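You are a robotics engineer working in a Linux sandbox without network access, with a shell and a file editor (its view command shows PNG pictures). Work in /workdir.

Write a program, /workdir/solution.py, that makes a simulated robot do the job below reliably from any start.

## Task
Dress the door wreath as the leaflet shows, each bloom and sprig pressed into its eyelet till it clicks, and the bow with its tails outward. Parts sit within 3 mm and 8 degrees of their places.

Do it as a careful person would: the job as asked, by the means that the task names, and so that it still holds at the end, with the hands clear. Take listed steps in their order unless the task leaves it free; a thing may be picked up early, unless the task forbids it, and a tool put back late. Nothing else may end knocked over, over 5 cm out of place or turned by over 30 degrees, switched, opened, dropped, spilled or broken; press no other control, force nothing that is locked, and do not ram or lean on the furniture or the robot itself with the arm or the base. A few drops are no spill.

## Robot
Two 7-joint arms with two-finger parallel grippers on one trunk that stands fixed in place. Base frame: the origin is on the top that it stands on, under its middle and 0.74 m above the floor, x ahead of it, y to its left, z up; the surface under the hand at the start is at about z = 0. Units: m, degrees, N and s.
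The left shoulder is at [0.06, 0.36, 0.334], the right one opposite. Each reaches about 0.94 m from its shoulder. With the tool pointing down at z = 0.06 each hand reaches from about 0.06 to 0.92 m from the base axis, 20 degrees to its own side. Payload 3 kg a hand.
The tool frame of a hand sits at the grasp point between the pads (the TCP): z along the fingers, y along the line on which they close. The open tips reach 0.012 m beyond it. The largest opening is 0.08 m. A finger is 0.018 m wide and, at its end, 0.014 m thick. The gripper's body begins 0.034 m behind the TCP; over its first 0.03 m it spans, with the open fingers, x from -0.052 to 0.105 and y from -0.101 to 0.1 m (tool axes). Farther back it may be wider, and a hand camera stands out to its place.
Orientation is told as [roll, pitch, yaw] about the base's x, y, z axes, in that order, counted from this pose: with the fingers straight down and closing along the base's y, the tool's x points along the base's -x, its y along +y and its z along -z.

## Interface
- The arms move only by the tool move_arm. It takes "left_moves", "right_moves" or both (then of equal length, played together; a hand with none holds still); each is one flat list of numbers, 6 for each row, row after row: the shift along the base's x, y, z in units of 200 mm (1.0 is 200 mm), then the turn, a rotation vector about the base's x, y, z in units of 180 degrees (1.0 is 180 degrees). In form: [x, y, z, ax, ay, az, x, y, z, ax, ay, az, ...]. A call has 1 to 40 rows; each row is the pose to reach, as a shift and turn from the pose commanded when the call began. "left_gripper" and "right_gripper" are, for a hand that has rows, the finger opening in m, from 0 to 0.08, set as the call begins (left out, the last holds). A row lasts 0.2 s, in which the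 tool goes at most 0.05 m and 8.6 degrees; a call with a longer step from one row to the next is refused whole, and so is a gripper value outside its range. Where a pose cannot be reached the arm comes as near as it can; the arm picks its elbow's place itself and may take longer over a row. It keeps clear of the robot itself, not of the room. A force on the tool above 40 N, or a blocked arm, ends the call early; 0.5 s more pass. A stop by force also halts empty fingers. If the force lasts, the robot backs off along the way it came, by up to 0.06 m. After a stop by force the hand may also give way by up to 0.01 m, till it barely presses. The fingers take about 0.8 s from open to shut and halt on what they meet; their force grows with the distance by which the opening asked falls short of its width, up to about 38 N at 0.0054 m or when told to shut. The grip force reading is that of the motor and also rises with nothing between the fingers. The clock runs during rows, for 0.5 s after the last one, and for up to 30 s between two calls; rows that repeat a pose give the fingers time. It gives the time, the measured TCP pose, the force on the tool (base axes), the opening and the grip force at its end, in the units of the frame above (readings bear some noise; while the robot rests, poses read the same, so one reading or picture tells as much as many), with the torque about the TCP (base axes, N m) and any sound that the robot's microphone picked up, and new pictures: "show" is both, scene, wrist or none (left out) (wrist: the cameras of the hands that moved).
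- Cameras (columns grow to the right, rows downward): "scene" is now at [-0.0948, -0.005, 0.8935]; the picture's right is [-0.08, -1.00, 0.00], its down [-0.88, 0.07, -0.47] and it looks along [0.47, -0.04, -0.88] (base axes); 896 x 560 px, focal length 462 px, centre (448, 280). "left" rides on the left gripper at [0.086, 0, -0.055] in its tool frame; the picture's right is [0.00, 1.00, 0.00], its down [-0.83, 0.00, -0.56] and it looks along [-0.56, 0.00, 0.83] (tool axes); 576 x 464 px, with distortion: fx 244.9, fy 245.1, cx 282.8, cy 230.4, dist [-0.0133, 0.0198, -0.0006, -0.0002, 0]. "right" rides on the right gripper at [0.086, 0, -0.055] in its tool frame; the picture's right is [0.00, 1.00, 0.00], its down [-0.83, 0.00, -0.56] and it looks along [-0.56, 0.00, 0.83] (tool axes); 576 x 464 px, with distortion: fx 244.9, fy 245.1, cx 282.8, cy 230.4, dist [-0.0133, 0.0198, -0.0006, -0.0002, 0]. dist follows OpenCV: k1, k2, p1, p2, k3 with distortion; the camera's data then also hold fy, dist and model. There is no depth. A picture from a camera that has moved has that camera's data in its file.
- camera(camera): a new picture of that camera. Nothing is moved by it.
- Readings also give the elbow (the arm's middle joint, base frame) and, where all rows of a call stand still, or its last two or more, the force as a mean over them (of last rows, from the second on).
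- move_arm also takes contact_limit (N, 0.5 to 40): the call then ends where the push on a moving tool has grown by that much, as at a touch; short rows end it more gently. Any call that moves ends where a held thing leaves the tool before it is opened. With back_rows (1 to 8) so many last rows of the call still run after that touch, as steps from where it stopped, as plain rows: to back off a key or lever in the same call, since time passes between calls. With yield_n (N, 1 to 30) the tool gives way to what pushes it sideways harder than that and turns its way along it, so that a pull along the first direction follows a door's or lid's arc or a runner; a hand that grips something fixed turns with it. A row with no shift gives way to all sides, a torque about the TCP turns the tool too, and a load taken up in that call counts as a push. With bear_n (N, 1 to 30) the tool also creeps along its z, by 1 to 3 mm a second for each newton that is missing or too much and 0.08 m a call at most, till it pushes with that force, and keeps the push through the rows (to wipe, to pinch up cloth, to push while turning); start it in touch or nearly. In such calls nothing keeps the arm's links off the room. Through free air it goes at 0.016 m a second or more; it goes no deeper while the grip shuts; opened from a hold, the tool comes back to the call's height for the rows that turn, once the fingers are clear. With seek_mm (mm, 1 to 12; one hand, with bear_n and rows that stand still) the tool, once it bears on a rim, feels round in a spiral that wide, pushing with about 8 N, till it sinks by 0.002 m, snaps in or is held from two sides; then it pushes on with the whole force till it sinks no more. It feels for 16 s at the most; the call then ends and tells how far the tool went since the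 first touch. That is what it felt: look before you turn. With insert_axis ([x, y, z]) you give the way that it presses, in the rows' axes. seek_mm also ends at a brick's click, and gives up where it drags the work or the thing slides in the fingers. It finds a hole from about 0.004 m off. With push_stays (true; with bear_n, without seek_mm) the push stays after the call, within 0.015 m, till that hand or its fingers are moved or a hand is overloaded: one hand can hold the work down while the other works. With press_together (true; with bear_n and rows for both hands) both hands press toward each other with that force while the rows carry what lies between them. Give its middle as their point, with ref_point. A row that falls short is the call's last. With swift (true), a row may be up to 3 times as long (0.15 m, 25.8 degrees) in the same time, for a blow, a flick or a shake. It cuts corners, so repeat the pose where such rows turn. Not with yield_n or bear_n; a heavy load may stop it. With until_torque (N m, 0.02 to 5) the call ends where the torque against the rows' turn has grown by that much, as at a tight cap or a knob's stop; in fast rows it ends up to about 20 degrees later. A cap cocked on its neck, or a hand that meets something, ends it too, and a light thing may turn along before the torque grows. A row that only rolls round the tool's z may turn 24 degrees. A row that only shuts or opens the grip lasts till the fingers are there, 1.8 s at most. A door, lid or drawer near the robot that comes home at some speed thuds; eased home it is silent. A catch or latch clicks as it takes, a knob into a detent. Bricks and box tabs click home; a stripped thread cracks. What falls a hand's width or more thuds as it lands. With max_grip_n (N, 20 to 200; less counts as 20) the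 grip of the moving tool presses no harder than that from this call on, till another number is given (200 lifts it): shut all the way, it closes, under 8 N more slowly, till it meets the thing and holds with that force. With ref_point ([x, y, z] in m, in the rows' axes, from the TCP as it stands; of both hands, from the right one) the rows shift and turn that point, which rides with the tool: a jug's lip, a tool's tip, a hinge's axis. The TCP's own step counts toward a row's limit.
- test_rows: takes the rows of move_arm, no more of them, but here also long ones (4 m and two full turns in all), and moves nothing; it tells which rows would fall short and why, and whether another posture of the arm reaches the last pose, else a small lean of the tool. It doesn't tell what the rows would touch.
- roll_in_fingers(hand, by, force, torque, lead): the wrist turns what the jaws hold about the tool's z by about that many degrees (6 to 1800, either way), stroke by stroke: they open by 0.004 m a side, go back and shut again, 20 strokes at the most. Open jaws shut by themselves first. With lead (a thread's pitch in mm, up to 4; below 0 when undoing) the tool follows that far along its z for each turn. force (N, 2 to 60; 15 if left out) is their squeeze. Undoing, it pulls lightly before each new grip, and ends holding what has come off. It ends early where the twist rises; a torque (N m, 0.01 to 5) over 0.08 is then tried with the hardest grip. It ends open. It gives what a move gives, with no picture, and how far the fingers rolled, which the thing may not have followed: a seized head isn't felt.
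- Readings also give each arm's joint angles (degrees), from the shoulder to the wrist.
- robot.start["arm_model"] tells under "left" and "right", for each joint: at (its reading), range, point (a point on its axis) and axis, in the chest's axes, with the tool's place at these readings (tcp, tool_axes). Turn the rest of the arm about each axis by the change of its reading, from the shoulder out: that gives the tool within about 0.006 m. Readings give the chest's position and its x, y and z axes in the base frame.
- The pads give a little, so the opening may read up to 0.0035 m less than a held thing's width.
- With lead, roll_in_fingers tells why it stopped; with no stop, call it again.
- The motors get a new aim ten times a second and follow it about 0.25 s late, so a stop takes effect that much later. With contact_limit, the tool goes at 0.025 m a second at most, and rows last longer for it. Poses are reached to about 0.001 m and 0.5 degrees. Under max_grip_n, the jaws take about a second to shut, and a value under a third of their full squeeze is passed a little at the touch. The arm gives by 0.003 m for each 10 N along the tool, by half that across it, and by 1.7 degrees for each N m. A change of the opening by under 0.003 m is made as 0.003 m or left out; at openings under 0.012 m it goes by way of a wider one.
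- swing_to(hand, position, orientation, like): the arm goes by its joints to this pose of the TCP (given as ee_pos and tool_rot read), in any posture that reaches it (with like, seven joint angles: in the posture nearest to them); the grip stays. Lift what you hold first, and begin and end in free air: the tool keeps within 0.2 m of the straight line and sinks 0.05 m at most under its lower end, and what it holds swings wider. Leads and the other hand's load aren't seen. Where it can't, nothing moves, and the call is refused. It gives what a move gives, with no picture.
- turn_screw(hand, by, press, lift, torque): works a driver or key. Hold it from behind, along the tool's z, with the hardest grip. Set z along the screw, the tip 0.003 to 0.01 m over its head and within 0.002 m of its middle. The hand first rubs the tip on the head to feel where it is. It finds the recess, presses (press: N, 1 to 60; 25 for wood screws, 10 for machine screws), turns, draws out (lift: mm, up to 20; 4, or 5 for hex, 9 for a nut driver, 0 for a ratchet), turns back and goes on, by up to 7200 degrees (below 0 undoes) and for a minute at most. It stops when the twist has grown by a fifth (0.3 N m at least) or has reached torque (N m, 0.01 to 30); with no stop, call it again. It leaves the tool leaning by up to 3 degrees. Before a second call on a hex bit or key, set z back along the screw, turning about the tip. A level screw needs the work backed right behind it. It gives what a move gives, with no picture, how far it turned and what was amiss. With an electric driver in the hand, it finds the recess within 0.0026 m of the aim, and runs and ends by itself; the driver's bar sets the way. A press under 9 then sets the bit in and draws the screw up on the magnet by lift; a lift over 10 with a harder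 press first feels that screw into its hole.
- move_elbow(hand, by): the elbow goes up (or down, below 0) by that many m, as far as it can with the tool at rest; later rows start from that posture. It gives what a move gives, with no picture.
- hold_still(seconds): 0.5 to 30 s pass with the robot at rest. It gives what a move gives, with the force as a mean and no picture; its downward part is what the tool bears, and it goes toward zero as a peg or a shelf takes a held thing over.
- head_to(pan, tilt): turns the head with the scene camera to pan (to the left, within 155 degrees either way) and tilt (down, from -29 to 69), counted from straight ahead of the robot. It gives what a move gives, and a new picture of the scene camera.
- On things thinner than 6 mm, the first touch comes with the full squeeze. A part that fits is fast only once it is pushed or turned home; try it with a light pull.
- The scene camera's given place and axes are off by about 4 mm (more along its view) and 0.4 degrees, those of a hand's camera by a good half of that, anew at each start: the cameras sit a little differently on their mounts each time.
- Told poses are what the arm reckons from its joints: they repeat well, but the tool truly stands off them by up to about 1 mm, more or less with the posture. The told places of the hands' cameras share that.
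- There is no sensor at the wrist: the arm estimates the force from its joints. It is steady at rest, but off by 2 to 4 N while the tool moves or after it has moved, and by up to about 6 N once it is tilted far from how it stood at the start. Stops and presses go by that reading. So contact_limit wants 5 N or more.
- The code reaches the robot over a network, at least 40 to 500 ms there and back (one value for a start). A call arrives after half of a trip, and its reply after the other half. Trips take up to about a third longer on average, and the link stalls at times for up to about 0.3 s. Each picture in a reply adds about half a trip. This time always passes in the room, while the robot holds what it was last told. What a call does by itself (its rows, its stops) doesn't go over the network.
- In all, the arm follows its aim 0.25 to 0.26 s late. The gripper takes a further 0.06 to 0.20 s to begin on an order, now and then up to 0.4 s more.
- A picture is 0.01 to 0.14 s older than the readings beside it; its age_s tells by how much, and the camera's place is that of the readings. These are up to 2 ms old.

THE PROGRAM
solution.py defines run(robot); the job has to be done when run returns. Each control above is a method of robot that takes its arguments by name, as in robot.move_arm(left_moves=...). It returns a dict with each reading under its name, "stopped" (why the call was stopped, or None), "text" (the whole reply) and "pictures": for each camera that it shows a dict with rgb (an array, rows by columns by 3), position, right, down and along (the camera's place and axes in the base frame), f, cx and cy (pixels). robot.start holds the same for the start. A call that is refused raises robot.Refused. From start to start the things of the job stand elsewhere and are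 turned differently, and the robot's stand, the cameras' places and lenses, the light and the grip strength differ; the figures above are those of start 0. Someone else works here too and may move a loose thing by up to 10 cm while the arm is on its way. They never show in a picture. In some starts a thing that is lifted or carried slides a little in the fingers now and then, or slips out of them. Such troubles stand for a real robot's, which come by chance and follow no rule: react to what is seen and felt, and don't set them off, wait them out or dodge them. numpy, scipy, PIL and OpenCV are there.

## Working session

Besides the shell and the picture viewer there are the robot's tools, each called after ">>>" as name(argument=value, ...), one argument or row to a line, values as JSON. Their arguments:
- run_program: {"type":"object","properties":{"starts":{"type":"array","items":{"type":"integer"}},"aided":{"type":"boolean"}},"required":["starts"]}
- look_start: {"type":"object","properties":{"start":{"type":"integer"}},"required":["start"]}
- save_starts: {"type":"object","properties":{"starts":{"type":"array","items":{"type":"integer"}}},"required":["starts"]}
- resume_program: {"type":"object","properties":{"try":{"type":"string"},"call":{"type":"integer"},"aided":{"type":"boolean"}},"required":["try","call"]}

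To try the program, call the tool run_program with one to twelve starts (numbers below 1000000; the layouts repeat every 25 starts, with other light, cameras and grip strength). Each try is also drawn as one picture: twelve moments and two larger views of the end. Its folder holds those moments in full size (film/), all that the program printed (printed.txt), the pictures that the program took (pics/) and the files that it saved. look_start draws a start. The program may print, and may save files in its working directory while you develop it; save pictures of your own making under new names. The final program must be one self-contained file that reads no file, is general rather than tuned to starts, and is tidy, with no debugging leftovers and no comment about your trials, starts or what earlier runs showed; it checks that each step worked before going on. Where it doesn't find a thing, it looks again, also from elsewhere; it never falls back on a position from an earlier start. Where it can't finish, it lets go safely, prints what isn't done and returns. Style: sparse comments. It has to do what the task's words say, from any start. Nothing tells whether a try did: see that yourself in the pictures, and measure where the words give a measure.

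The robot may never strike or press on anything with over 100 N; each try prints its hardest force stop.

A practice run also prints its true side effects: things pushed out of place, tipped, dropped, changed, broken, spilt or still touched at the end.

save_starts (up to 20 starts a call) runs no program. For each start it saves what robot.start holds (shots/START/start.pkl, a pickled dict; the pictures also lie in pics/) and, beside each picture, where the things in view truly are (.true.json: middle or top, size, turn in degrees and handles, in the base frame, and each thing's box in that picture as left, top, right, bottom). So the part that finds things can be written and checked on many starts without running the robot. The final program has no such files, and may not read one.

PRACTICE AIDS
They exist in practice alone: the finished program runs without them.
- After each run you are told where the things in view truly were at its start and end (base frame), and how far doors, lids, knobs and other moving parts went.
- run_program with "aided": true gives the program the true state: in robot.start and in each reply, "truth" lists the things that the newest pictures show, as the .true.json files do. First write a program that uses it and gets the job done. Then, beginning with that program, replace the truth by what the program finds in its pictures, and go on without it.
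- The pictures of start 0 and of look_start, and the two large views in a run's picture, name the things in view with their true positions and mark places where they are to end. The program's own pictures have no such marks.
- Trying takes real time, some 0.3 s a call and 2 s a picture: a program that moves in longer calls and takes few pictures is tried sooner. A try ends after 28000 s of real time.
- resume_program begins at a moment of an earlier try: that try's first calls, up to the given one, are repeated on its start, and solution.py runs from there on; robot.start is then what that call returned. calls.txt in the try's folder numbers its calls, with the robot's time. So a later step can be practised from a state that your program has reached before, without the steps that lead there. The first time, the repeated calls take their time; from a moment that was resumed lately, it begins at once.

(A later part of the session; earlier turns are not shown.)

View /workdir/v/a.png

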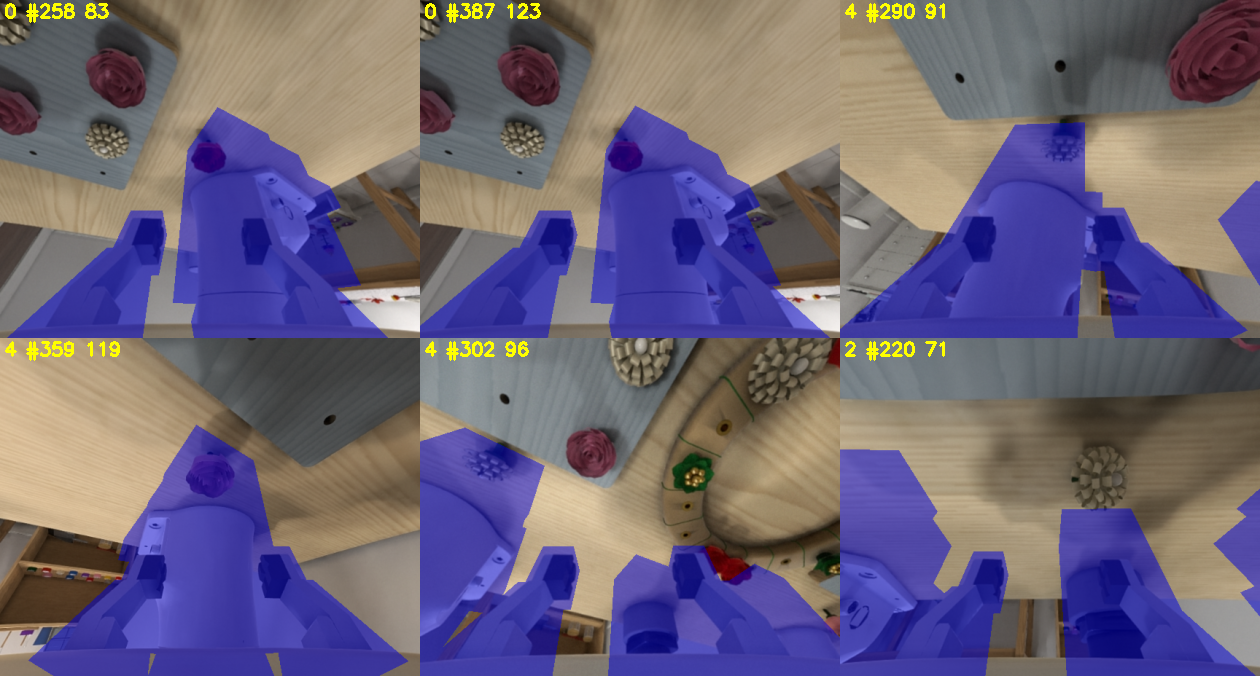

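```bash
cd /workdir && wc -l src/*.py && cat src/a_geom.py src/b_space.py src/c_arms.py
```

```text
  142 src/a_geom.py
  183 src/b_space.py
   88 src/c_arms.py
  111 src/d_pic.py
  148 src/e_fit.py
  191 src/f_find.py
   97 src/g_world.py
  218 src/h_job.py
  330 src/i_job.py
   93 src/x_dev.py
   47 src/x_exp.py
   34 src/x_log.py
   23 src/x_probe.py
   13 src/x_shape.py
   23 src/x_sw.py
 1741 total
"""Dresses the door wreath: bow, sprigs, red roses, pompoms and pink roses, in the leaflet's order."""
import itertools
from collections import namedtuple

import cv2
import numpy as np
from scipy.optimize import least_squares, minimize
from scipy.spatial.transform import Rotation

HANDS = ('left', 'right')
OTHER = {'left': 'right', 'right': 'left'}
X, Y, Z = np.eye(3)
DOWN = np.diag([-1.0, 1.0, -1.0])
norm = np.linalg.norm
rad = np.radians


class Setback(Exception):
    """A step did not work out."""


def spin(axis, angle):
    angle = np.asarray(angle, float)
    out = np.zeros(angle.shape + (3, 3))
    i, j = (axis + 1) % 3, (axis + 2) % 3
    out[..., axis, axis] = 1
    out[..., i, i] = out[..., j, j] = np.cos(angle)
    out[..., j, i] = np.sin(angle)
    out[..., i, j] = -out[..., j, i]
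    return out


def rotation(vector):
    return Rotation.from_rotvec(vector).as_matrix()


def rotvec(matrix):
    return Rotation.from_matrix(matrix).as_rotvec()


def frame(position=(0, 0, 0), axes=np.eye(3)):
    position, axes = np.asarray(position, float), np.asarray(axes)
    out = np.zeros(np.broadcast_shapes(position.shape[:-1], axes.shape[:-2]) + (4, 4))
    out[..., :3, :3], out[..., :3, 3], out[..., 3, 3] = axes, position, 1
    return out


def inverse(pose):
    return np.linalg.inv(pose)


def carry(pose, points):
    return np.asarray(points) @ np.swapaxes(pose[..., :3, :3], -1, -2) + pose[..., None, :3, 3]


def shifted(pose, by):
    out = np.array(pose)
    out[..., :3, 3] += by
    return out


def blend(a, b, share):
    turn = rotation(share * rotvec(b[:3, :3] @ a[:3, :3].T))
    return frame(a[:3, 3] + share * (b[:3, 3] - a[:3, 3]), turn @ a[:3, :3])


def apart(a, b):
    return norm(a[:3, 3] - b[:3, 3]), norm(rotvec(b[:3, :3] @ a[:3, :3].T))


def leaning(pose):
    return np.arccos(np.clip(pose[..., 2, 2], -1, 1))


def heading(pose):
    return np.arctan2(pose[..., 1, 0], pose[..., 0, 0])


def lattice(*axes):
    return np.array(list(itertools.product(*axes)), float)


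# ---------------------------------------------------------------- arms

SHOULDER = {'left': np.array([0.06, 0.36, 0.334]), 'right': np.array([0.06, -0.36, 0.334])}
SENSE = {'left': np.array([-1, 1, -1, 1, -1, 1, -1]), 'right': np.ones(7)}
UPPER, FORE, WRIST = np.array([0.0825, 0, 0.316]), np.array([-0.0825, 0, 0.384]), np.array([-0.088, 0, 0.207])
LOW = rad([-164, -99, -164, 6, -164, -33, -209])
HIGH = rad([164, 99, 164, 174, 164, 179, 119])


def links(hand, joints):
    """Frames of the seven links; the last one is the tool's."""
    joints = np.asarray(joints) * SENSE[hand]
    axes, place, out = np.eye(3), SHOULDER[hand], []
    for i in range(7):
        axes = axes @ spin(1 if i % 2 else 2, joints[..., i])
        out.append(frame(place, axes))
        if i in (2, 3, 5):
            place = place + axes @ {2: UPPER, 3: FORE, 5: WRIST}[i]
    return out


def spare(joints):
    return np.minimum(joints - LOW, HIGH - joints)


def postures(hand, tool, last=rad(np.arange(-204, 116, 3.0))):
    """All joint sets within the limits that give this tool pose, for the given angles of the last joint."""
    last = last * SENSE[hand][6]
    sixth = tool[:3, :3] @ spin(2, -last)
    span = tool[:3, 3] - sixth @ WRIST - SHOULDER[hand]
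    a, b = norm(UPPER), norm(FORE)
    found = []
    with np.errstate(invalid='ignore'):
        q4 = np.arccos(((span ** 2).sum(1) - a * a - b * b) / (2 * a * b))
        q4 += np.arctan2(UPPER[0], UPPER[2]) - np.arctan2(FORE[0], FORE[2])
        span4, span6 = spin(1, -q4) @ UPPER + FORE, np.einsum('nji,nj->ni', sixth, span)
        fold = np.arccos(span4[:, 2] / np.hypot(span6[:, 0], span6[:, 2]))
        for side in (1, -1):
            q6 = side * fold - np.arctan2(span6[:, 0], span6[:, 2])
            span5 = np.einsum('nij,nj->ni', spin(1, q6), span6)
            q5 = np.arctan2(0, span4[:, 0]) - np.arctan2(span5[:, 1], span5[:, 0])
            m = sixth @ spin(1, -q6) @ spin(2, -q5) @ spin(1, -q4)
            for s in (1, -1):
                q = np.c_[np.arctan2(s * m[:, 1, 2], s * m[:, 0, 2]), s * np.arccos(np.clip(m[:, 2, 2], -1, 1)),
                          np.arctan2(s * m[:, 2, 1], -s * m[:, 2, 0]), q4, q5, q6]
                found.append(np.c_[(q + np.pi) % (2 * np.pi) - np.pi, last] * SENSE[hand])
        found = np.concatenate(found)
        return found[spare(found).min(1) > rad(2)]


def follow(hand, joints, goal, steps=4):
    """Joint sets along a straight tool path, each nearest to the one before; None where it leaves the reach."""
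    start, path = links(hand, joints)[6], [joints]
    for i in range(1, steps + 1):
        options = postures(hand, blend(start, goal, i / steps), path[-1][6] + rad(np.arange(-24, 24.1, 1.0)))
        change = norm(options - path[-1], axis=1)
        if not len(options) or change.min() > 0.45:
            return None
        path.append(options[(change + 0.003 / spare(options).min(1)).argmin()])


# ---------------------------------------------------------------- clearance and paths

# Balls (link, x, y, z, radius) that cover the right arm; the left one is its mirror image.
ARM = np.array([
    (0, 0, -.08, 0, .06), (0, 0, -.03, 0, .06), (0, 0, -.035, -.07, .058), (0, 0, 0, -.12, .06), (0, 0, 0, -.17, .06),
    (1, 0, .08, 0, .06), (1, 0, .03, 0, .06), (1, 0, .035, .07, .058), (1, 0, 0, .12, .06), (1, 0, 0, .17, .06),
    (2, 0, 0, .22, .06), (2, .035, .025, .275, .058), (2, .0825, .063, .316, .06), (2, .0825, .02, .316, .056),
    (3, 0, -.02, 0, .056), (3, 0, -.063, 0, .06), (3, -.045, -.025, .04, .058), (3, -.0825, 0, .095, .06),
    (4, 0, 0, -.23, .06), (4, 0, .045, -.18, .045), (4, 0, .078, -.135, .035), (4, 0, .088, -.095, .033),
    (4, 0, .092, -.055, .036), (4, 0, .082, 0, .049), (4, 0, .035, 0, .052),
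    (5, 0, -.005, 0, .05), (5, -.088, 0, -.035, .048), (5, -.088, 0, .015, .048), (5, -.045, 0, 0, .05),
    (6, 0, 0, -.135, .047)])
PALM = np.array([(0, y, -.07, .035) for y in (-.07, -.035, 0, .035, .07)] +
                [(.092, 0, -.06, .022), (.055, 0, -.085, .018), (-.035, 0, -.062, .025)])
ARM_LINK = ARM[:, 0].astype(int)
BALL_LINK = np.r_[ARM_LINK, [7] * len(PALM)]
BALL_RADIUS = np.r_[ARM[:, 4], PALM[:, 3]]
PALM_SPARE = np.array([.047, .038, .034, .038, .047, .033, .034, .039])
PALM_SKIN = np.vstack([
    lattice((-.02, 0, .02), np.linspace(-.1, .1, 13), [-.035], [.001]),
    lattice((-.03, .03), np.linspace(-.1, .1, 7), (-.058, -.1), [.002]),
    lattice([-.051], (-.017, 0, .017), (-.041, -.062, -.084), [.002]),
    lattice([-.036], (-.017, .017), [-.041], [.002]), PALM[:-1]])
FINGER_SKIN = np.vstack([
    lattice((-.009, 0, .009), (.001, .0135), (.0115, .002, -.008), [.0005]),
    lattice((-.01, .01), [.02], [-.02], [.001]), lattice((-.01, .01), [.026], [-.032], [.001])])

# A box, or with a bend a disc or ring of that mean radius; its edges are rounded by the pad.
Solid = namedtuple('Solid', 'pose half pad bend', defaults=(0.0, None))


def distance(solid, points):
    local = np.abs((points - solid.pose[:3, 3]) @ solid.pose[:3, :3])
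    if solid.bend is not None:
        local[..., 0] = np.abs(np.hypot(local[..., 0], local[..., 1]) - solid.bend)
        local[..., 1] = 0
    local -= solid.half
    return norm(np.maximum(local, 0), axis=-1) + np.minimum(local.max(-1), 0) - solid.pad


def clearance(solids, points, radii, most):
    """Smallest gap, up to `most`, between each set of balls and the solids."""
    sets = points.reshape((-1,) + points.shape[-2:])
    middles = (sets.min(1) + sets.max(1)) / 2
    reach = (norm(sets - middles[:, None], axis=-1) + radii).max(1)
    gap = np.full(len(sets), most)
    for solid in solids:
        near = distance(solid, middles) - reach < gap
        if near.any():
            gap[near] = np.minimum(gap[near], (distance(solid, sets[near]) - radii).min(1))
    return gap.reshape(points.shape[:-2])


def hand_skin(opening):
    finger = FINGER_SKIN + [0, opening / 2, 0, 0]
    return np.vstack([PALM_SKIN, finger, finger * [1, -1, 1, 1]])


def skin_gap(solids, tools, skin, most=0.03):
    return clearance(solids, carry(tools, skin[:, :3]), skin[:, 3], most)


def arm_balls(hand, joints):
    frames = links(hand, joints)
    centres = ARM[:, 1:4] * [1, SENSE[hand][0], 1]
    return np.concatenate([carry(frames[i], centres[ARM_LINK == i]) for i in range(7)] +
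                          [carry(frames[6], PALM[:, :3])], -2)


def base_solids(hand):
    foot = SHOULDER[hand] * [1, 1, 0]
    return [Solid(frame(foot + [-.06, 0, 0]), (.07, .074, .001), .02),
            Solid(frame(foot), (.045, 1, .125), .02, 0), Solid(frame(foot + [-.07, 0, 0]), (.06, .04, .1), .025)]


MAST = [Solid(frame(), (.048, 1, .085), .005, 0), Solid(frame((-.01, 0, .095)), (.08, .028, .011), .005),
        Solid(frame((-.075, 0, .5), spin(1, rad(-10.6))), (.016, .016, .41), .008),
        Solid(frame((-.12, 0, .93)), (.06, .06, .05), .03)]
ROBOT = [Solid(frame((-.06, 0, .45)), (.02, .012, .45), .01)] + base_solids('left') + base_solids('right')
OWN_MARGIN = 0.034


class Space:
    """What one arm has to keep clear of, with its hand at a given opening and load."""

    def __init__(self, hand, solids, other_joints, skin):
        self.hand, self.skin, self.solids = hand, skin, solids + MAST + ROBOT
        self.other = arm_balls(OTHER[hand], other_joints)

    def hand_gap(self, tools, most=0.03):
        return skin_gap(self.solids, tools, self.skin, most)

    def base_gap(self, tools):
        """Spare room of the hand beyond what the robot keeps from its own body."""
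        return np.minimum(clearance(ROBOT, carry(tools, PALM[:, :3]), PALM[:, 3] + PALM_SPARE, 0.05),
                          skin_gap(ROBOT, tools, self.skin[len(PALM_SKIN):][:2 * len(FINGER_SKIN)], 0.08) - 0.03)

    def tightness(self, tools, margin):
        """Cost of the hand's nearness to things; infinite where it comes within the margin."""
        base = self.base_gap(tools)
        gap = np.zeros(len(tools))
        if (base > 0).any():
            gap[base > 0] = self.hand_gap(tools[base > 0], 0.012)
        return np.where(gap > margin, 0.006 / (np.maximum(gap, 0) + 0.002) + 0.004 / (np.abs(base) + 0.003), np.inf)

    def body_gap(self, joints):
        """Spare room of the arm's links; below zero a posture is not used."""
        balls = arm_balls(self.hand, joints)
        outer, inner, moving = BALL_LINK >= 4, BALL_LINK <= 1, (BALL_LINK >= 2) & (BALL_LINK < 7)
        palm, forearm, lower = BALL_LINK == 7, BALL_LINK == 4, moving & (BALL_LINK >= 3)
        return np.min([
            self.base_gap(links(self.hand, joints)[6]),
            clearance(self.solids, balls[:, moving], BALL_RADIUS[moving], 0.08) - 0.012,
            clearance(ROBOT, balls[:, lower], BALL_RADIUS[lower], 0.1) - OWN_MARGIN,
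            self.between(balls[:, outer], BALL_RADIUS[outer], balls[:, inner], BALL_RADIUS[inner]) - OWN_MARGIN + 0.004,
            self.between(balls[:, ~inner], BALL_RADIUS[~inner], self.other[None], BALL_RADIUS) - OWN_MARGIN + 0.004,
            self.between(balls[:, palm], BALL_RADIUS[palm], balls[:, forearm], BALL_RADIUS[forearm])], 0)

    @staticmethod
    def between(a, a_radii, b, b_radii):
        square = (a * a).sum(-1)[:, :, None] + (b * b).sum(-1)[:, None] - 2 * a @ np.swapaxes(b, 1, 2)
        return (np.sqrt(np.maximum(square, 0)) - a_radii[:, None] - b_radii).min((1, 2))

    def ranked(self, tool, near=None):
        """Usable postures for a tool pose with their costs, the best first."""
        options = postures(self.hand, tool)
        if not len(options):
            return options, np.zeros(0)
        gap = self.body_gap(options)
        cost = (0.05 / (spare(options) + 0.02)).sum(1) + 0.008 / (np.maximum(gap, 0) + 0.005)
        cost += 0.25 * options[:, 2] ** 2 + 0.08 * options[:, 4] ** 2 + 0.03 / (np.abs(options[:, 1]) + 0.05)
        if near is not None:
            cost += 0.05 * norm(options - near, axis=1)
        order = [i for i in cost.argsort() if gap[i] > 0]
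        return options[order], cost[order]

    def route(self, start, goal, seed=0):
        """Chain of straight joint moves, from two random trees that grow toward each other."""
        ends = np.array([start, goal])
        body_need = np.minimum(self.body_gap(ends) - 0.002, 0.004) - 0.004
        hand_need = np.minimum(self.hand_gap(links(self.hand, ends)[6]) - 0.002, 0.012) - 0.012
        weights = np.array([.7, .7, .5, .55, .3, .3, .12])
        random = np.random.default_rng(seed)

        def advance(a, b):
            line = np.linspace(a, b, int(np.abs(b - a) @ weights / 0.018) + 3)
            ease = np.clip(1 - norm(line[:, None] - ends, axis=-1) / 0.35, 0, 1)
            free = ((self.body_gap(line) > 0.004 + (ease * body_need).min(1)) &
                    (self.hand_gap(links(self.hand, line)[6], 0.013) > 0.012 + (ease * hand_need).min(1)))
            return (b, True) if free.all() else (line[int(free.argmin() * 0.7)], False)

        def grow(tree, toward):
            branch = min(tree, key=lambda chain: norm((chain[-1] - toward) * weights))
            reached, arrived = advance(branch[-1], toward)
            tree.append(branch + [reached])
            return arrived

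        if seed == 0 and advance(start, goal)[1]:
            return [goal]
        trees = [[start]], [[goal]]
        for i in range(400):
            share = np.clip(random.uniform() + random.normal(0, 0.4, 7), 0, 1)
            noise = random.choice([0.1, 0.3, 0.7]) * (random.normal(size=7) - [0, .6, 0, .4, 0, 0, 0])
            grow(trees[i % 2], np.clip(start + share * (goal - start) + noise, LOW + 0.05, HIGH - 0.05))
            if grow(trees[1 - i % 2], trees[i % 2][-1][-1]):
                break
        else:
            raise Setback('no clear way for the %s arm' % self.hand)
        chain = trees[0][-1] + trees[1][-1][-2::-1]
        for _ in range(4):
            for i in range(len(chain) - 2, 0, -1):
                before, after = chain[i - 1], chain[i + 1]
                if len(chain) > 3 - (seed == 0) and advance(before, after)[1]:
                    del chain[i]
                    continue
                middle = np.clip(chain[i], np.minimum(before, after), np.maximum(before, after))
                for pull in (middle, (before + after) / 2) if seed == 0 else ():
                    nearer = chain[i] + 0.4 * (pull - chain[i])
                    if advance(before, nearer)[1] and advance(nearer, after)[1]:
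                        chain[i] = nearer
        return chain[1:]


# ---------------------------------------------------------------- moving

class Arms:
    """The robot's calls, with the commanded poses kept track of."""

    def __init__(self, robot):
        self.robot, self.reply, self.heard = robot, robot.start, ''
        self.aim = {hand: self.tool(hand) for hand in HANDS}

    def tool(self, hand):
        axes = Rotation.from_euler('xyz', self.reply[hand + '_tool_rot'], degrees=True).as_matrix() @ DOWN
        return frame(self.reply[hand + '_ee_pos'], axes)

    def joints(self, hand):
        return rad(self.reply[hand + '_joint angles'])

    def force(self, hand):
        return np.array(self.reply[hand + '_force'])

    def width(self, hand):
        return self.reply[hand + '_grip_width']

    def rows(self, hand, goals, step):
        poses = [self.aim[hand]]
        for goal in goals:
            start = poses[-1]
            length, angle = apart(start, goal)
            count = max(1, int(np.ceil(max(length / step, angle / rad(6)))))
            poses += [blend(start, goal, i / count) for i in range(1, count + 1)]
        return poses[1:]

    def numbers(self, hand, poses):
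        base = self.aim[hand]
        return [float(v) for pose in poses for v in
                np.r_[(pose[:3, 3] - base[:3, 3]) / 0.2, rotvec(pose[:3, :3] @ base[:3, :3].T) / np.pi]]

    def reaches(self, hand, *goals):
        reply = self.robot.test_rows(**{hand + '_moves': self.numbers(hand, self.rows(hand, goals, 0.02)[:40])})
        return 'fall short' not in reply['text']

    def go(self, hand, *goals, step=0.015, hold=0, opening=None, show='none', **options):
        """Straight tool moves; true unless the call was stopped."""
        poses = self.rows(hand, goals or [self.aim[hand]], step)
        poses += poses[-1:] * hold
        if opening is not None:
            options[hand + '_gripper'] = float(opening)
        while poses:
            batch, poses = poses[:40], poses[40:]
            self.reply = self.robot.move_arm(**{hand + '_moves': self.numbers(hand, batch)},
                                             show='none' if poses else show, **options)
            self.aim[hand], self.heard = batch[-1], self.heard + self.reply['text']
            if self.reply['stopped'] or 'bear_n' in options:
                self.aim[hand] = self.tool(hand)
                return not self.reply['stopped']
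        return True

    def swing(self, hand, goal):
        """One straight joint move, in halves where the tool would stray from its chord or the robot refuses it."""
        start = self.joints(hand)
        track = links(hand, np.linspace(start, goal, 9))[6][:, :3, 3]
        stray = norm(track - np.linspace(track[0], track[-1], 9), axis=1).max()
        tool = links(hand, goal)[6]
        angles = Rotation.from_matrix(tool[:3, :3] @ DOWN).as_euler('xyz', degrees=True)
        if stray < 0.12 and track[:, 2].min() > track[[0, -1], 2].min() - 0.03:
            try:
                self.reply = self.robot.swing_to(hand=hand, position=tool[:3, 3].tolist(), orientation=angles.tolist(),
                                                 like=np.degrees(goal).tolist())
                self.aim[hand] = self.tool(hand) if self.reply['stopped'] else tool
                if self.reply['stopped']:
                    raise Setback('the %s arm was stopped on its way' % hand)
                return
            except self.robot.Refused:
                if np.abs(goal - start).max() < rad(15):
                    raise
        self.swing(hand, (start + goal) / 2)
        self.swing(hand, goal)

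    def travel(self, space, goal):
        for seed in range(3):
            try:
                for joints in space.route(self.joints(space.hand), goal, seed):
                    self.swing(space.hand, joints)
                return
            except self.robot.Refused:
                pass
        raise Setback('the %s arm refused its way' % space.hand)
```

```bash
cd /workdir && cat src/d_pic.py src/e_fit.py
```

```text
# ---------------------------------------------------------------- pictures

def ramp(values, low, high):
    return np.clip((values - low) / (high - low), 0, 1).astype(np.float32)


def blur(image, sigma):
    return cv2.GaussianBlur(image, (0, 0), sigma)


def plane(xs, ys, z):
    return np.stack(np.broadcast_arrays(xs[:, None], ys, z), -1)


def nudge(pose, change):
    """The pose moved in its own axes by a shift and a rotation vector."""
    return pose @ frame(change[:3], rotation(change[3:]))


def camera_pose(data):
    return frame(data['position'], Rotation.from_matrix(np.stack([data['right'], data['down'], data['along']], 1)).as_matrix())


class Picture:
    """A picture as tones: log red over green, log green over blue and log green, all zero on the table's wood."""

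    def __init__(self, data, pose, covers, wood=None):
        self.pose, self.lens = pose, data.get('dist', np.zeros(5))
        self.focal, self.middle = np.array([data['f'], data.get('fy', data['f'])]), np.array([data['cx'], data['cy']])
        logs = np.log(data['rgb'].astype(np.float32) + 4)
        self.tone = np.dstack([logs[..., 0] - logs[..., 1], logs[..., 1] - logs[..., 2], logs[..., 1]])
        self.range = np.full(logs.shape[:2], 9, np.float32)
        self.cover(covers)
        self.wood = self.find_wood() if wood is None else wood
        self.tone -= self.wood

    def cover(self, bodies):
        """Leaves out what lies behind these convex bodies."""
        for body in bodies:
            if ((body - self.pose[:3, 3]) @ self.pose[:3, 2]).mean() > 0.02:
                layer = np.full_like(self.range, 9)
                near = norm(body - self.pose[:3, 3], axis=1).min() - 0.02
                cv2.fillConvexPoly(layer, cv2.convexHull(np.rint(self.pixels(body)).astype(np.int32)), near)
                np.minimum(self.range, layer, out=self.range)

    def find_wood(self):
        tones, shown = self.sample(plane(np.arange(0.12, 0.48, 0.005), np.arange(-0.42, 0.36, 0.005), 0.0))
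        tones = tones[shown]
        yellow = tones @ [0.5, 1, 0]
        low, high = np.percentile(yellow, (55, 82))
        return np.median(tones[(yellow >= low) & (yellow <= high)], 0)

    def pixels(self, points):
        local = (points - self.pose[:3, 3]) @ self.pose[:3, :3]
        flat = np.clip(local[..., :2] / np.maximum(local[..., 2:], 0.01), -3, 3)
        x, y, square = flat[..., 0], flat[..., 1], (flat ** 2).sum(-1, keepdims=True)
        k1, k2, p1, p2, k3 = self.lens
        skew = 2 * flat * (p1 * y + p2 * x)[..., None] + square * np.array([p2, p1])
        return (flat * (1 + square * (k1 + square * (k2 + square * k3))) + skew) * self.focal + self.middle

    def sample(self, points):
        """The tones at a sheet of points, and which of these are in open view."""
        at = self.pixels(points).astype(np.float32)
        return (cv2.remap(self.tone, at, None, cv2.INTER_LINEAR, borderMode=cv2.BORDER_REPLICATE),
                cv2.remap(self.range, at, None, cv2.INTER_NEAREST) > norm(points - self.pose[:3, 3], axis=-1))


def hue(tone):
    """Magenta against green: zero on wood, boards and anything grey, in light and shade."""
    return 0.84 * tone[..., 0] - 0.54 * tone[..., 1]


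def bumps(tone, size):
    """Contrast that runs in all directions, unlike that of edges and grain; `size` is its scale in pixels."""
    light = blur(tone[..., 2] + tone[..., 0] * np.minimum(np.abs(hue(tone)), 0.6), 0.45 * size)
    dx, dy = np.gradient(light)
    xx, xy, yy = (blur(product, 1.5 * size) for product in (dx * dx, dx * dy, dy * dy))
    return size * np.sqrt(np.maximum((xx + yy) / 2 - np.hypot((xx - yy) / 2, xy), 0))


def greyness(tone):
    return ramp(-tone[..., 1], 0.08, 0.2)


BALL = np.array([p / norm(p) for p in lattice(*[(-1, 0, 1)] * 3) if p.any()]) * 1.08


def corners(solid):
    half = np.array(solid.half, float)
    if solid.bend is not None:
        half[:2] = half[0] + solid.bend
    return carry(solid.pose, lattice(*[(-1, 1)] * 3) * (half + solid.pad))


def finger_covers(tool, opening):
    pad = lattice((-.0105, .0105), (-.001, .0155), (.0135, -.009))
    shank = np.vstack([lattice((-.0115, .0115), (.003, .018), [-.008]), lattice((-.013, .013), (.0, .032), [-.036])])
    return [carry(tool, (body + [0, opening / 2, 0]) * [1, side, 1]) for body in (pad, shank) for side in (1, -1)]


def robot_covers(joints, openings, camera):
    covers = [corners(solid) for solid in MAST[:3] + ROBOT[1:]]
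    for hand in HANDS:
        tool = links(hand, joints[hand])[6]
        own = (BALL_LINK >= 5) * (hand == camera)
        covers += [centre + BALL * radius for centre, radius in zip(arm_balls(hand, joints[hand])[~own], BALL_RADIUS[~own])]
        if hand != camera:
            covers += finger_covers(tool, openings[hand])
    return covers


# ---------------------------------------------------------------- the parts' shapes and poses

# A part's frame has its origin at the stem's tip and z toward the head; a bow's tails point along y. Sizes in mm.
HEAD, STEM, PEARL, BERRIES = np.eye(4, 3) * 255


def lathe(*profile):
    angles = np.linspace(0, 2 * np.pi, 16, endpoint=False)
    return np.array([(r * np.cos(a), r * np.sin(a), h) for r, h in profile for a in angles])


def bow_pieces(loop=((5.4, 5, 20.3), (24.7, 9.2, 28.9), (30.1, 10.7, 30.2), (33.8, 11.5, 27.5), (34.9, 11.7, 22.9),
                     (34.4, 11.5, 18.1), (30.7, 10.8, 13.9), (24.3, 9.3, 15.3), (6.1, 4.3, 20.5)),
               tail=((6.8, 4.1, 14.6), (24.3, 34.3, 13), (13.1, 27.8, 14), (9.5, 35.2, 13.6), (-0.5, 7.2, 13.9))):
    pieces = [(STEM, lattice((-7.1, 7.1), (-1.3, 1.3), (0, 12))), (HEAD, lattice((-5.2, 5.2), (-6, 6), (12.8, 25.9)))]
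    for side in (1, -1):
        for ends in zip(loop, loop[1:]):
            pieces.append((HEAD, np.array([(side * x, s * y, z) for x, y, z in ends for s in (1, -1)])))
        for corners in ((0, 1, 2, 4), (0, 2, 3, 4)):
            pieces.append((HEAD, np.array(tail)[list(corners)] * [side, 1, 1]))
    return pieces


STALK = [(STEM, lathe((2.5, 0), (2.5, 12))), (STEM, lathe((7.4, 12.2), (7.4, 15)))]
ROSE = STALK + [(HEAD, lathe((8.8, 15.3), (15.5, 20.5), (18, 28.1), (18.2, 32.6), (13.9, 37.5), (8.7, 40.1)))]
SHAPES = {
    'bow': bow_pieces(), 'red rose': ROSE, 'pink rose': ROSE,
    'sprig': STALK + [(STEM, lathe((6.7, 15.4), (16.6, 22.4), (16.2, 25.1), (13.7, 29.9))),
                      (BERRIES, lathe((8, 29.8), (7, 33), (4, 36.2)))],
    'pompom': STALK + [(HEAD, lathe((11, 15), (18.6, 19.4), (17.7, 26.6), (12.9, 33))),
                       (PEARL, lathe((2.6, 34.6), (1.8, 36.2)))]}
SHAPES = {kind: [(paint, points / 1000) for paint, points in pieces] for kind, pieces in SHAPES.items()}
OUTLINE = {kind: np.vstack([points for _, points in pieces]) for kind, pieces in SHAPES.items()}
CORE = np.array([0, 0, 0.025])


def core(pose):
    return pose[..., :3, 3] + pose[..., :3, :3] @ CORE


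def greenness(tone):
    return ramp(-hue(tone), 0.15, 0.45) * ramp(-tone[..., 0], 0.1, 0.3)


def evidence(kind, tone, grain):
    """How much each pixel looks like the part's head, its green and its pearl; `grain` is the pixels in a petal."""
    tint, green = hue(tone), greenness(tone)
    head = pearl = np.zeros_like(green)
    if kind == 'pompom':
        rough = bumps(tone, grain) * ramp(blur(np.abs(tint), 1.5 * grain), 0.3, 0.12)
        level = max(np.sort(rough, axis=None)[-int(150 * grain ** 2)], 0.03)
        white = ramp(-tone[..., 1], 0.1, 0.22)
        head = ramp(rough, 0.3 * level, 0.6 * level) * (1 - white) * (1 - green)
        pearl = white * ramp(blur(head, 3 * grain), 0.45, 0.6) * ramp(tone[..., 2] - blur(tone[..., 2], 3 * grain), -0.05, 0.1)
    elif kind != 'sprig':
        head = ramp(tint, 0.15, 0.5) if kind == 'pink rose' else ramp(tint, 0.25, 0.9)
    return np.dstack([head, green, pearl])


class Sight:
    """What one picture shows of a part, on a sheet that faces the camera at the part's place."""

    def __init__(self, picture, kind, centre, radius, covers=(), pitch=0.0007, floor=0.0):
        along = centre - picture.pose[:3, 3]
        self.eye, self.focal, self.half = picture.pose[:3, 3], norm(along) / pitch, int(radius / pitch / 4) * 4
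        down = np.cross(along, picture.pose[:3, 0])
        self.axes = np.stack([axis / norm(axis) for axis in (np.cross(down, along), down, along)], 1)
        steps = (np.arange(-self.half, self.half) + 0.5) * pitch
        tone, shown = picture.sample(centre + steps[None, :, None] * self.axes[:, 0] + steps[:, None, None] * self.axes[:, 1])
        known = shown.astype(np.uint8)
        for cover in covers:
            if ((cover - self.eye) @ self.axes[:, 2]).min() > 0.01:
                cv2.fillConvexPoly(known, cv2.convexHull(self.corners(cover)), 0, shift=4)
        self.pieces, self.floor, self.known = SHAPES[kind], floor, known[..., None].astype(np.float32)
        self.seen = evidence(kind, tone, 0.00135 / pitch)
        self.points, self.cuts = OUTLINE[kind], np.cumsum([len(points) for _, points in self.pieces])[:-1]
        self.middles = np.array([points.mean(0) for _, points in self.pieces])

    def corners(self, points):
        local = (points - self.eye) @ self.axes
        return np.rint(16 * (local[:, :2] / np.maximum(local[:, 2:], 0.01) * self.focal + self.half - 0.5)).astype(np.int32)

    def draw(self, pose):
        image = np.zeros(self.seen.shape, np.uint8)
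        corners = np.split(self.corners(np.maximum(carry(pose, self.points), [-9, -9, self.floor])), self.cuts)
        for i in np.argsort(-norm(carry(pose, self.middles) - self.eye, axis=1)):
            cv2.fillConvexPoly(image, cv2.convexHull(corners[i]), self.pieces[i][0].tolist(), cv2.LINE_AA, 4)
        return image * np.float32(1 / 255)

    def misfit(self, pose, cell):
        """Differences between the drawn part and the picture, averaged over cells of so many pixels."""
        size = 2 * self.half // cell
        small = cv2.resize((self.draw(pose) - self.seen) * self.known, (size, size), interpolation=cv2.INTER_AREA)
        return (blur(small, 0.7) * np.float32([cell, 1.3 * cell, 1.3 * cell])).ravel()

    def overlap(self, pose):
        drawn, seen = self.draw(pose) * self.known, self.seen * self.known
        near = cv2.dilate(drawn.max(2), np.ones((13, 13)))[..., None]
        return np.minimum(drawn, seen).sum() / max(np.maximum(drawn, seen * near).sum(), 200)


def settle(sights, pose, belief, cells=(4, 2), rounds=7):
    """Pose that best explains the sights, and its cost; `belief` gives further residuals of a pose."""
    pivot = frame(CORE)
    for cell in cells:
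        def residuals(trial):
            return np.concatenate([sight.misfit(trial, cell) for sight in sights] + [np.float32(belief(trial))])

        def moved(change):
            return nudge(pose @ pivot, change * [1, 1, 1, 40, 40, 40] * 0.00035 * cell) @ inverse(pivot)

        now = residuals(pose)
        for _ in range(rounds):
            slopes = np.array([residuals(moved(unit / 2)) - residuals(moved(-unit / 2)) for unit in np.eye(6)])
            change = np.linalg.solve(slopes @ slopes.T + 0.2 * cell * np.eye(6), -slopes @ now)
            trials = [moved(change * share) for share in (0.5, 1, 2)]
            results = [residuals(trial) for trial in trials]
            best = np.argmin([result @ result for result in results])
            gain = now @ now - results[best] @ results[best]
            if gain > 0:
                pose, now = trials[best], results[best]
            if gain < 0.002 * (now @ now):
                break
    return pose, now @ now


def stance(centre, tilt, toward, twist=0.0):
    axes = spin(2, toward) @ spin(1, tilt) @ spin(2, twist)
    return frame(centre - axes @ CORE, axes)


def locate(sights, kind, centre):
    """Pose of a part that lies anyhow near the centre."""
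    def belief(pose):
        lowest = carry(pose, OUTLINE[kind])[:, 2].min()
        return [1500 * (lowest - np.clip(lowest, 0, 0.02))]

    turns = rad(np.arange(0, 360, 45))
    if kind == 'bow':
        guesses = [stance(centre, rad(tilt), turn, rad(90)) for tilt in (0, 60, 100, 180) for turn in turns]
    else:
        guesses = [stance(centre, rad(tilt), 0) for tilt in (0, 180)]
        guesses += [stance(centre, rad(tilt), turn) for tilt in (55, 135) for turn in turns]
    first = sorted((settle(sights, guess, belief, [8], 3) for guess in guesses), key=lambda fit: fit[1])
    second = min((settle(sights, pose, belief, [4]) for pose, _ in first[:5]), key=lambda fit: fit[1])
    return settle(sights, second[0], belief, [2])[0]
```

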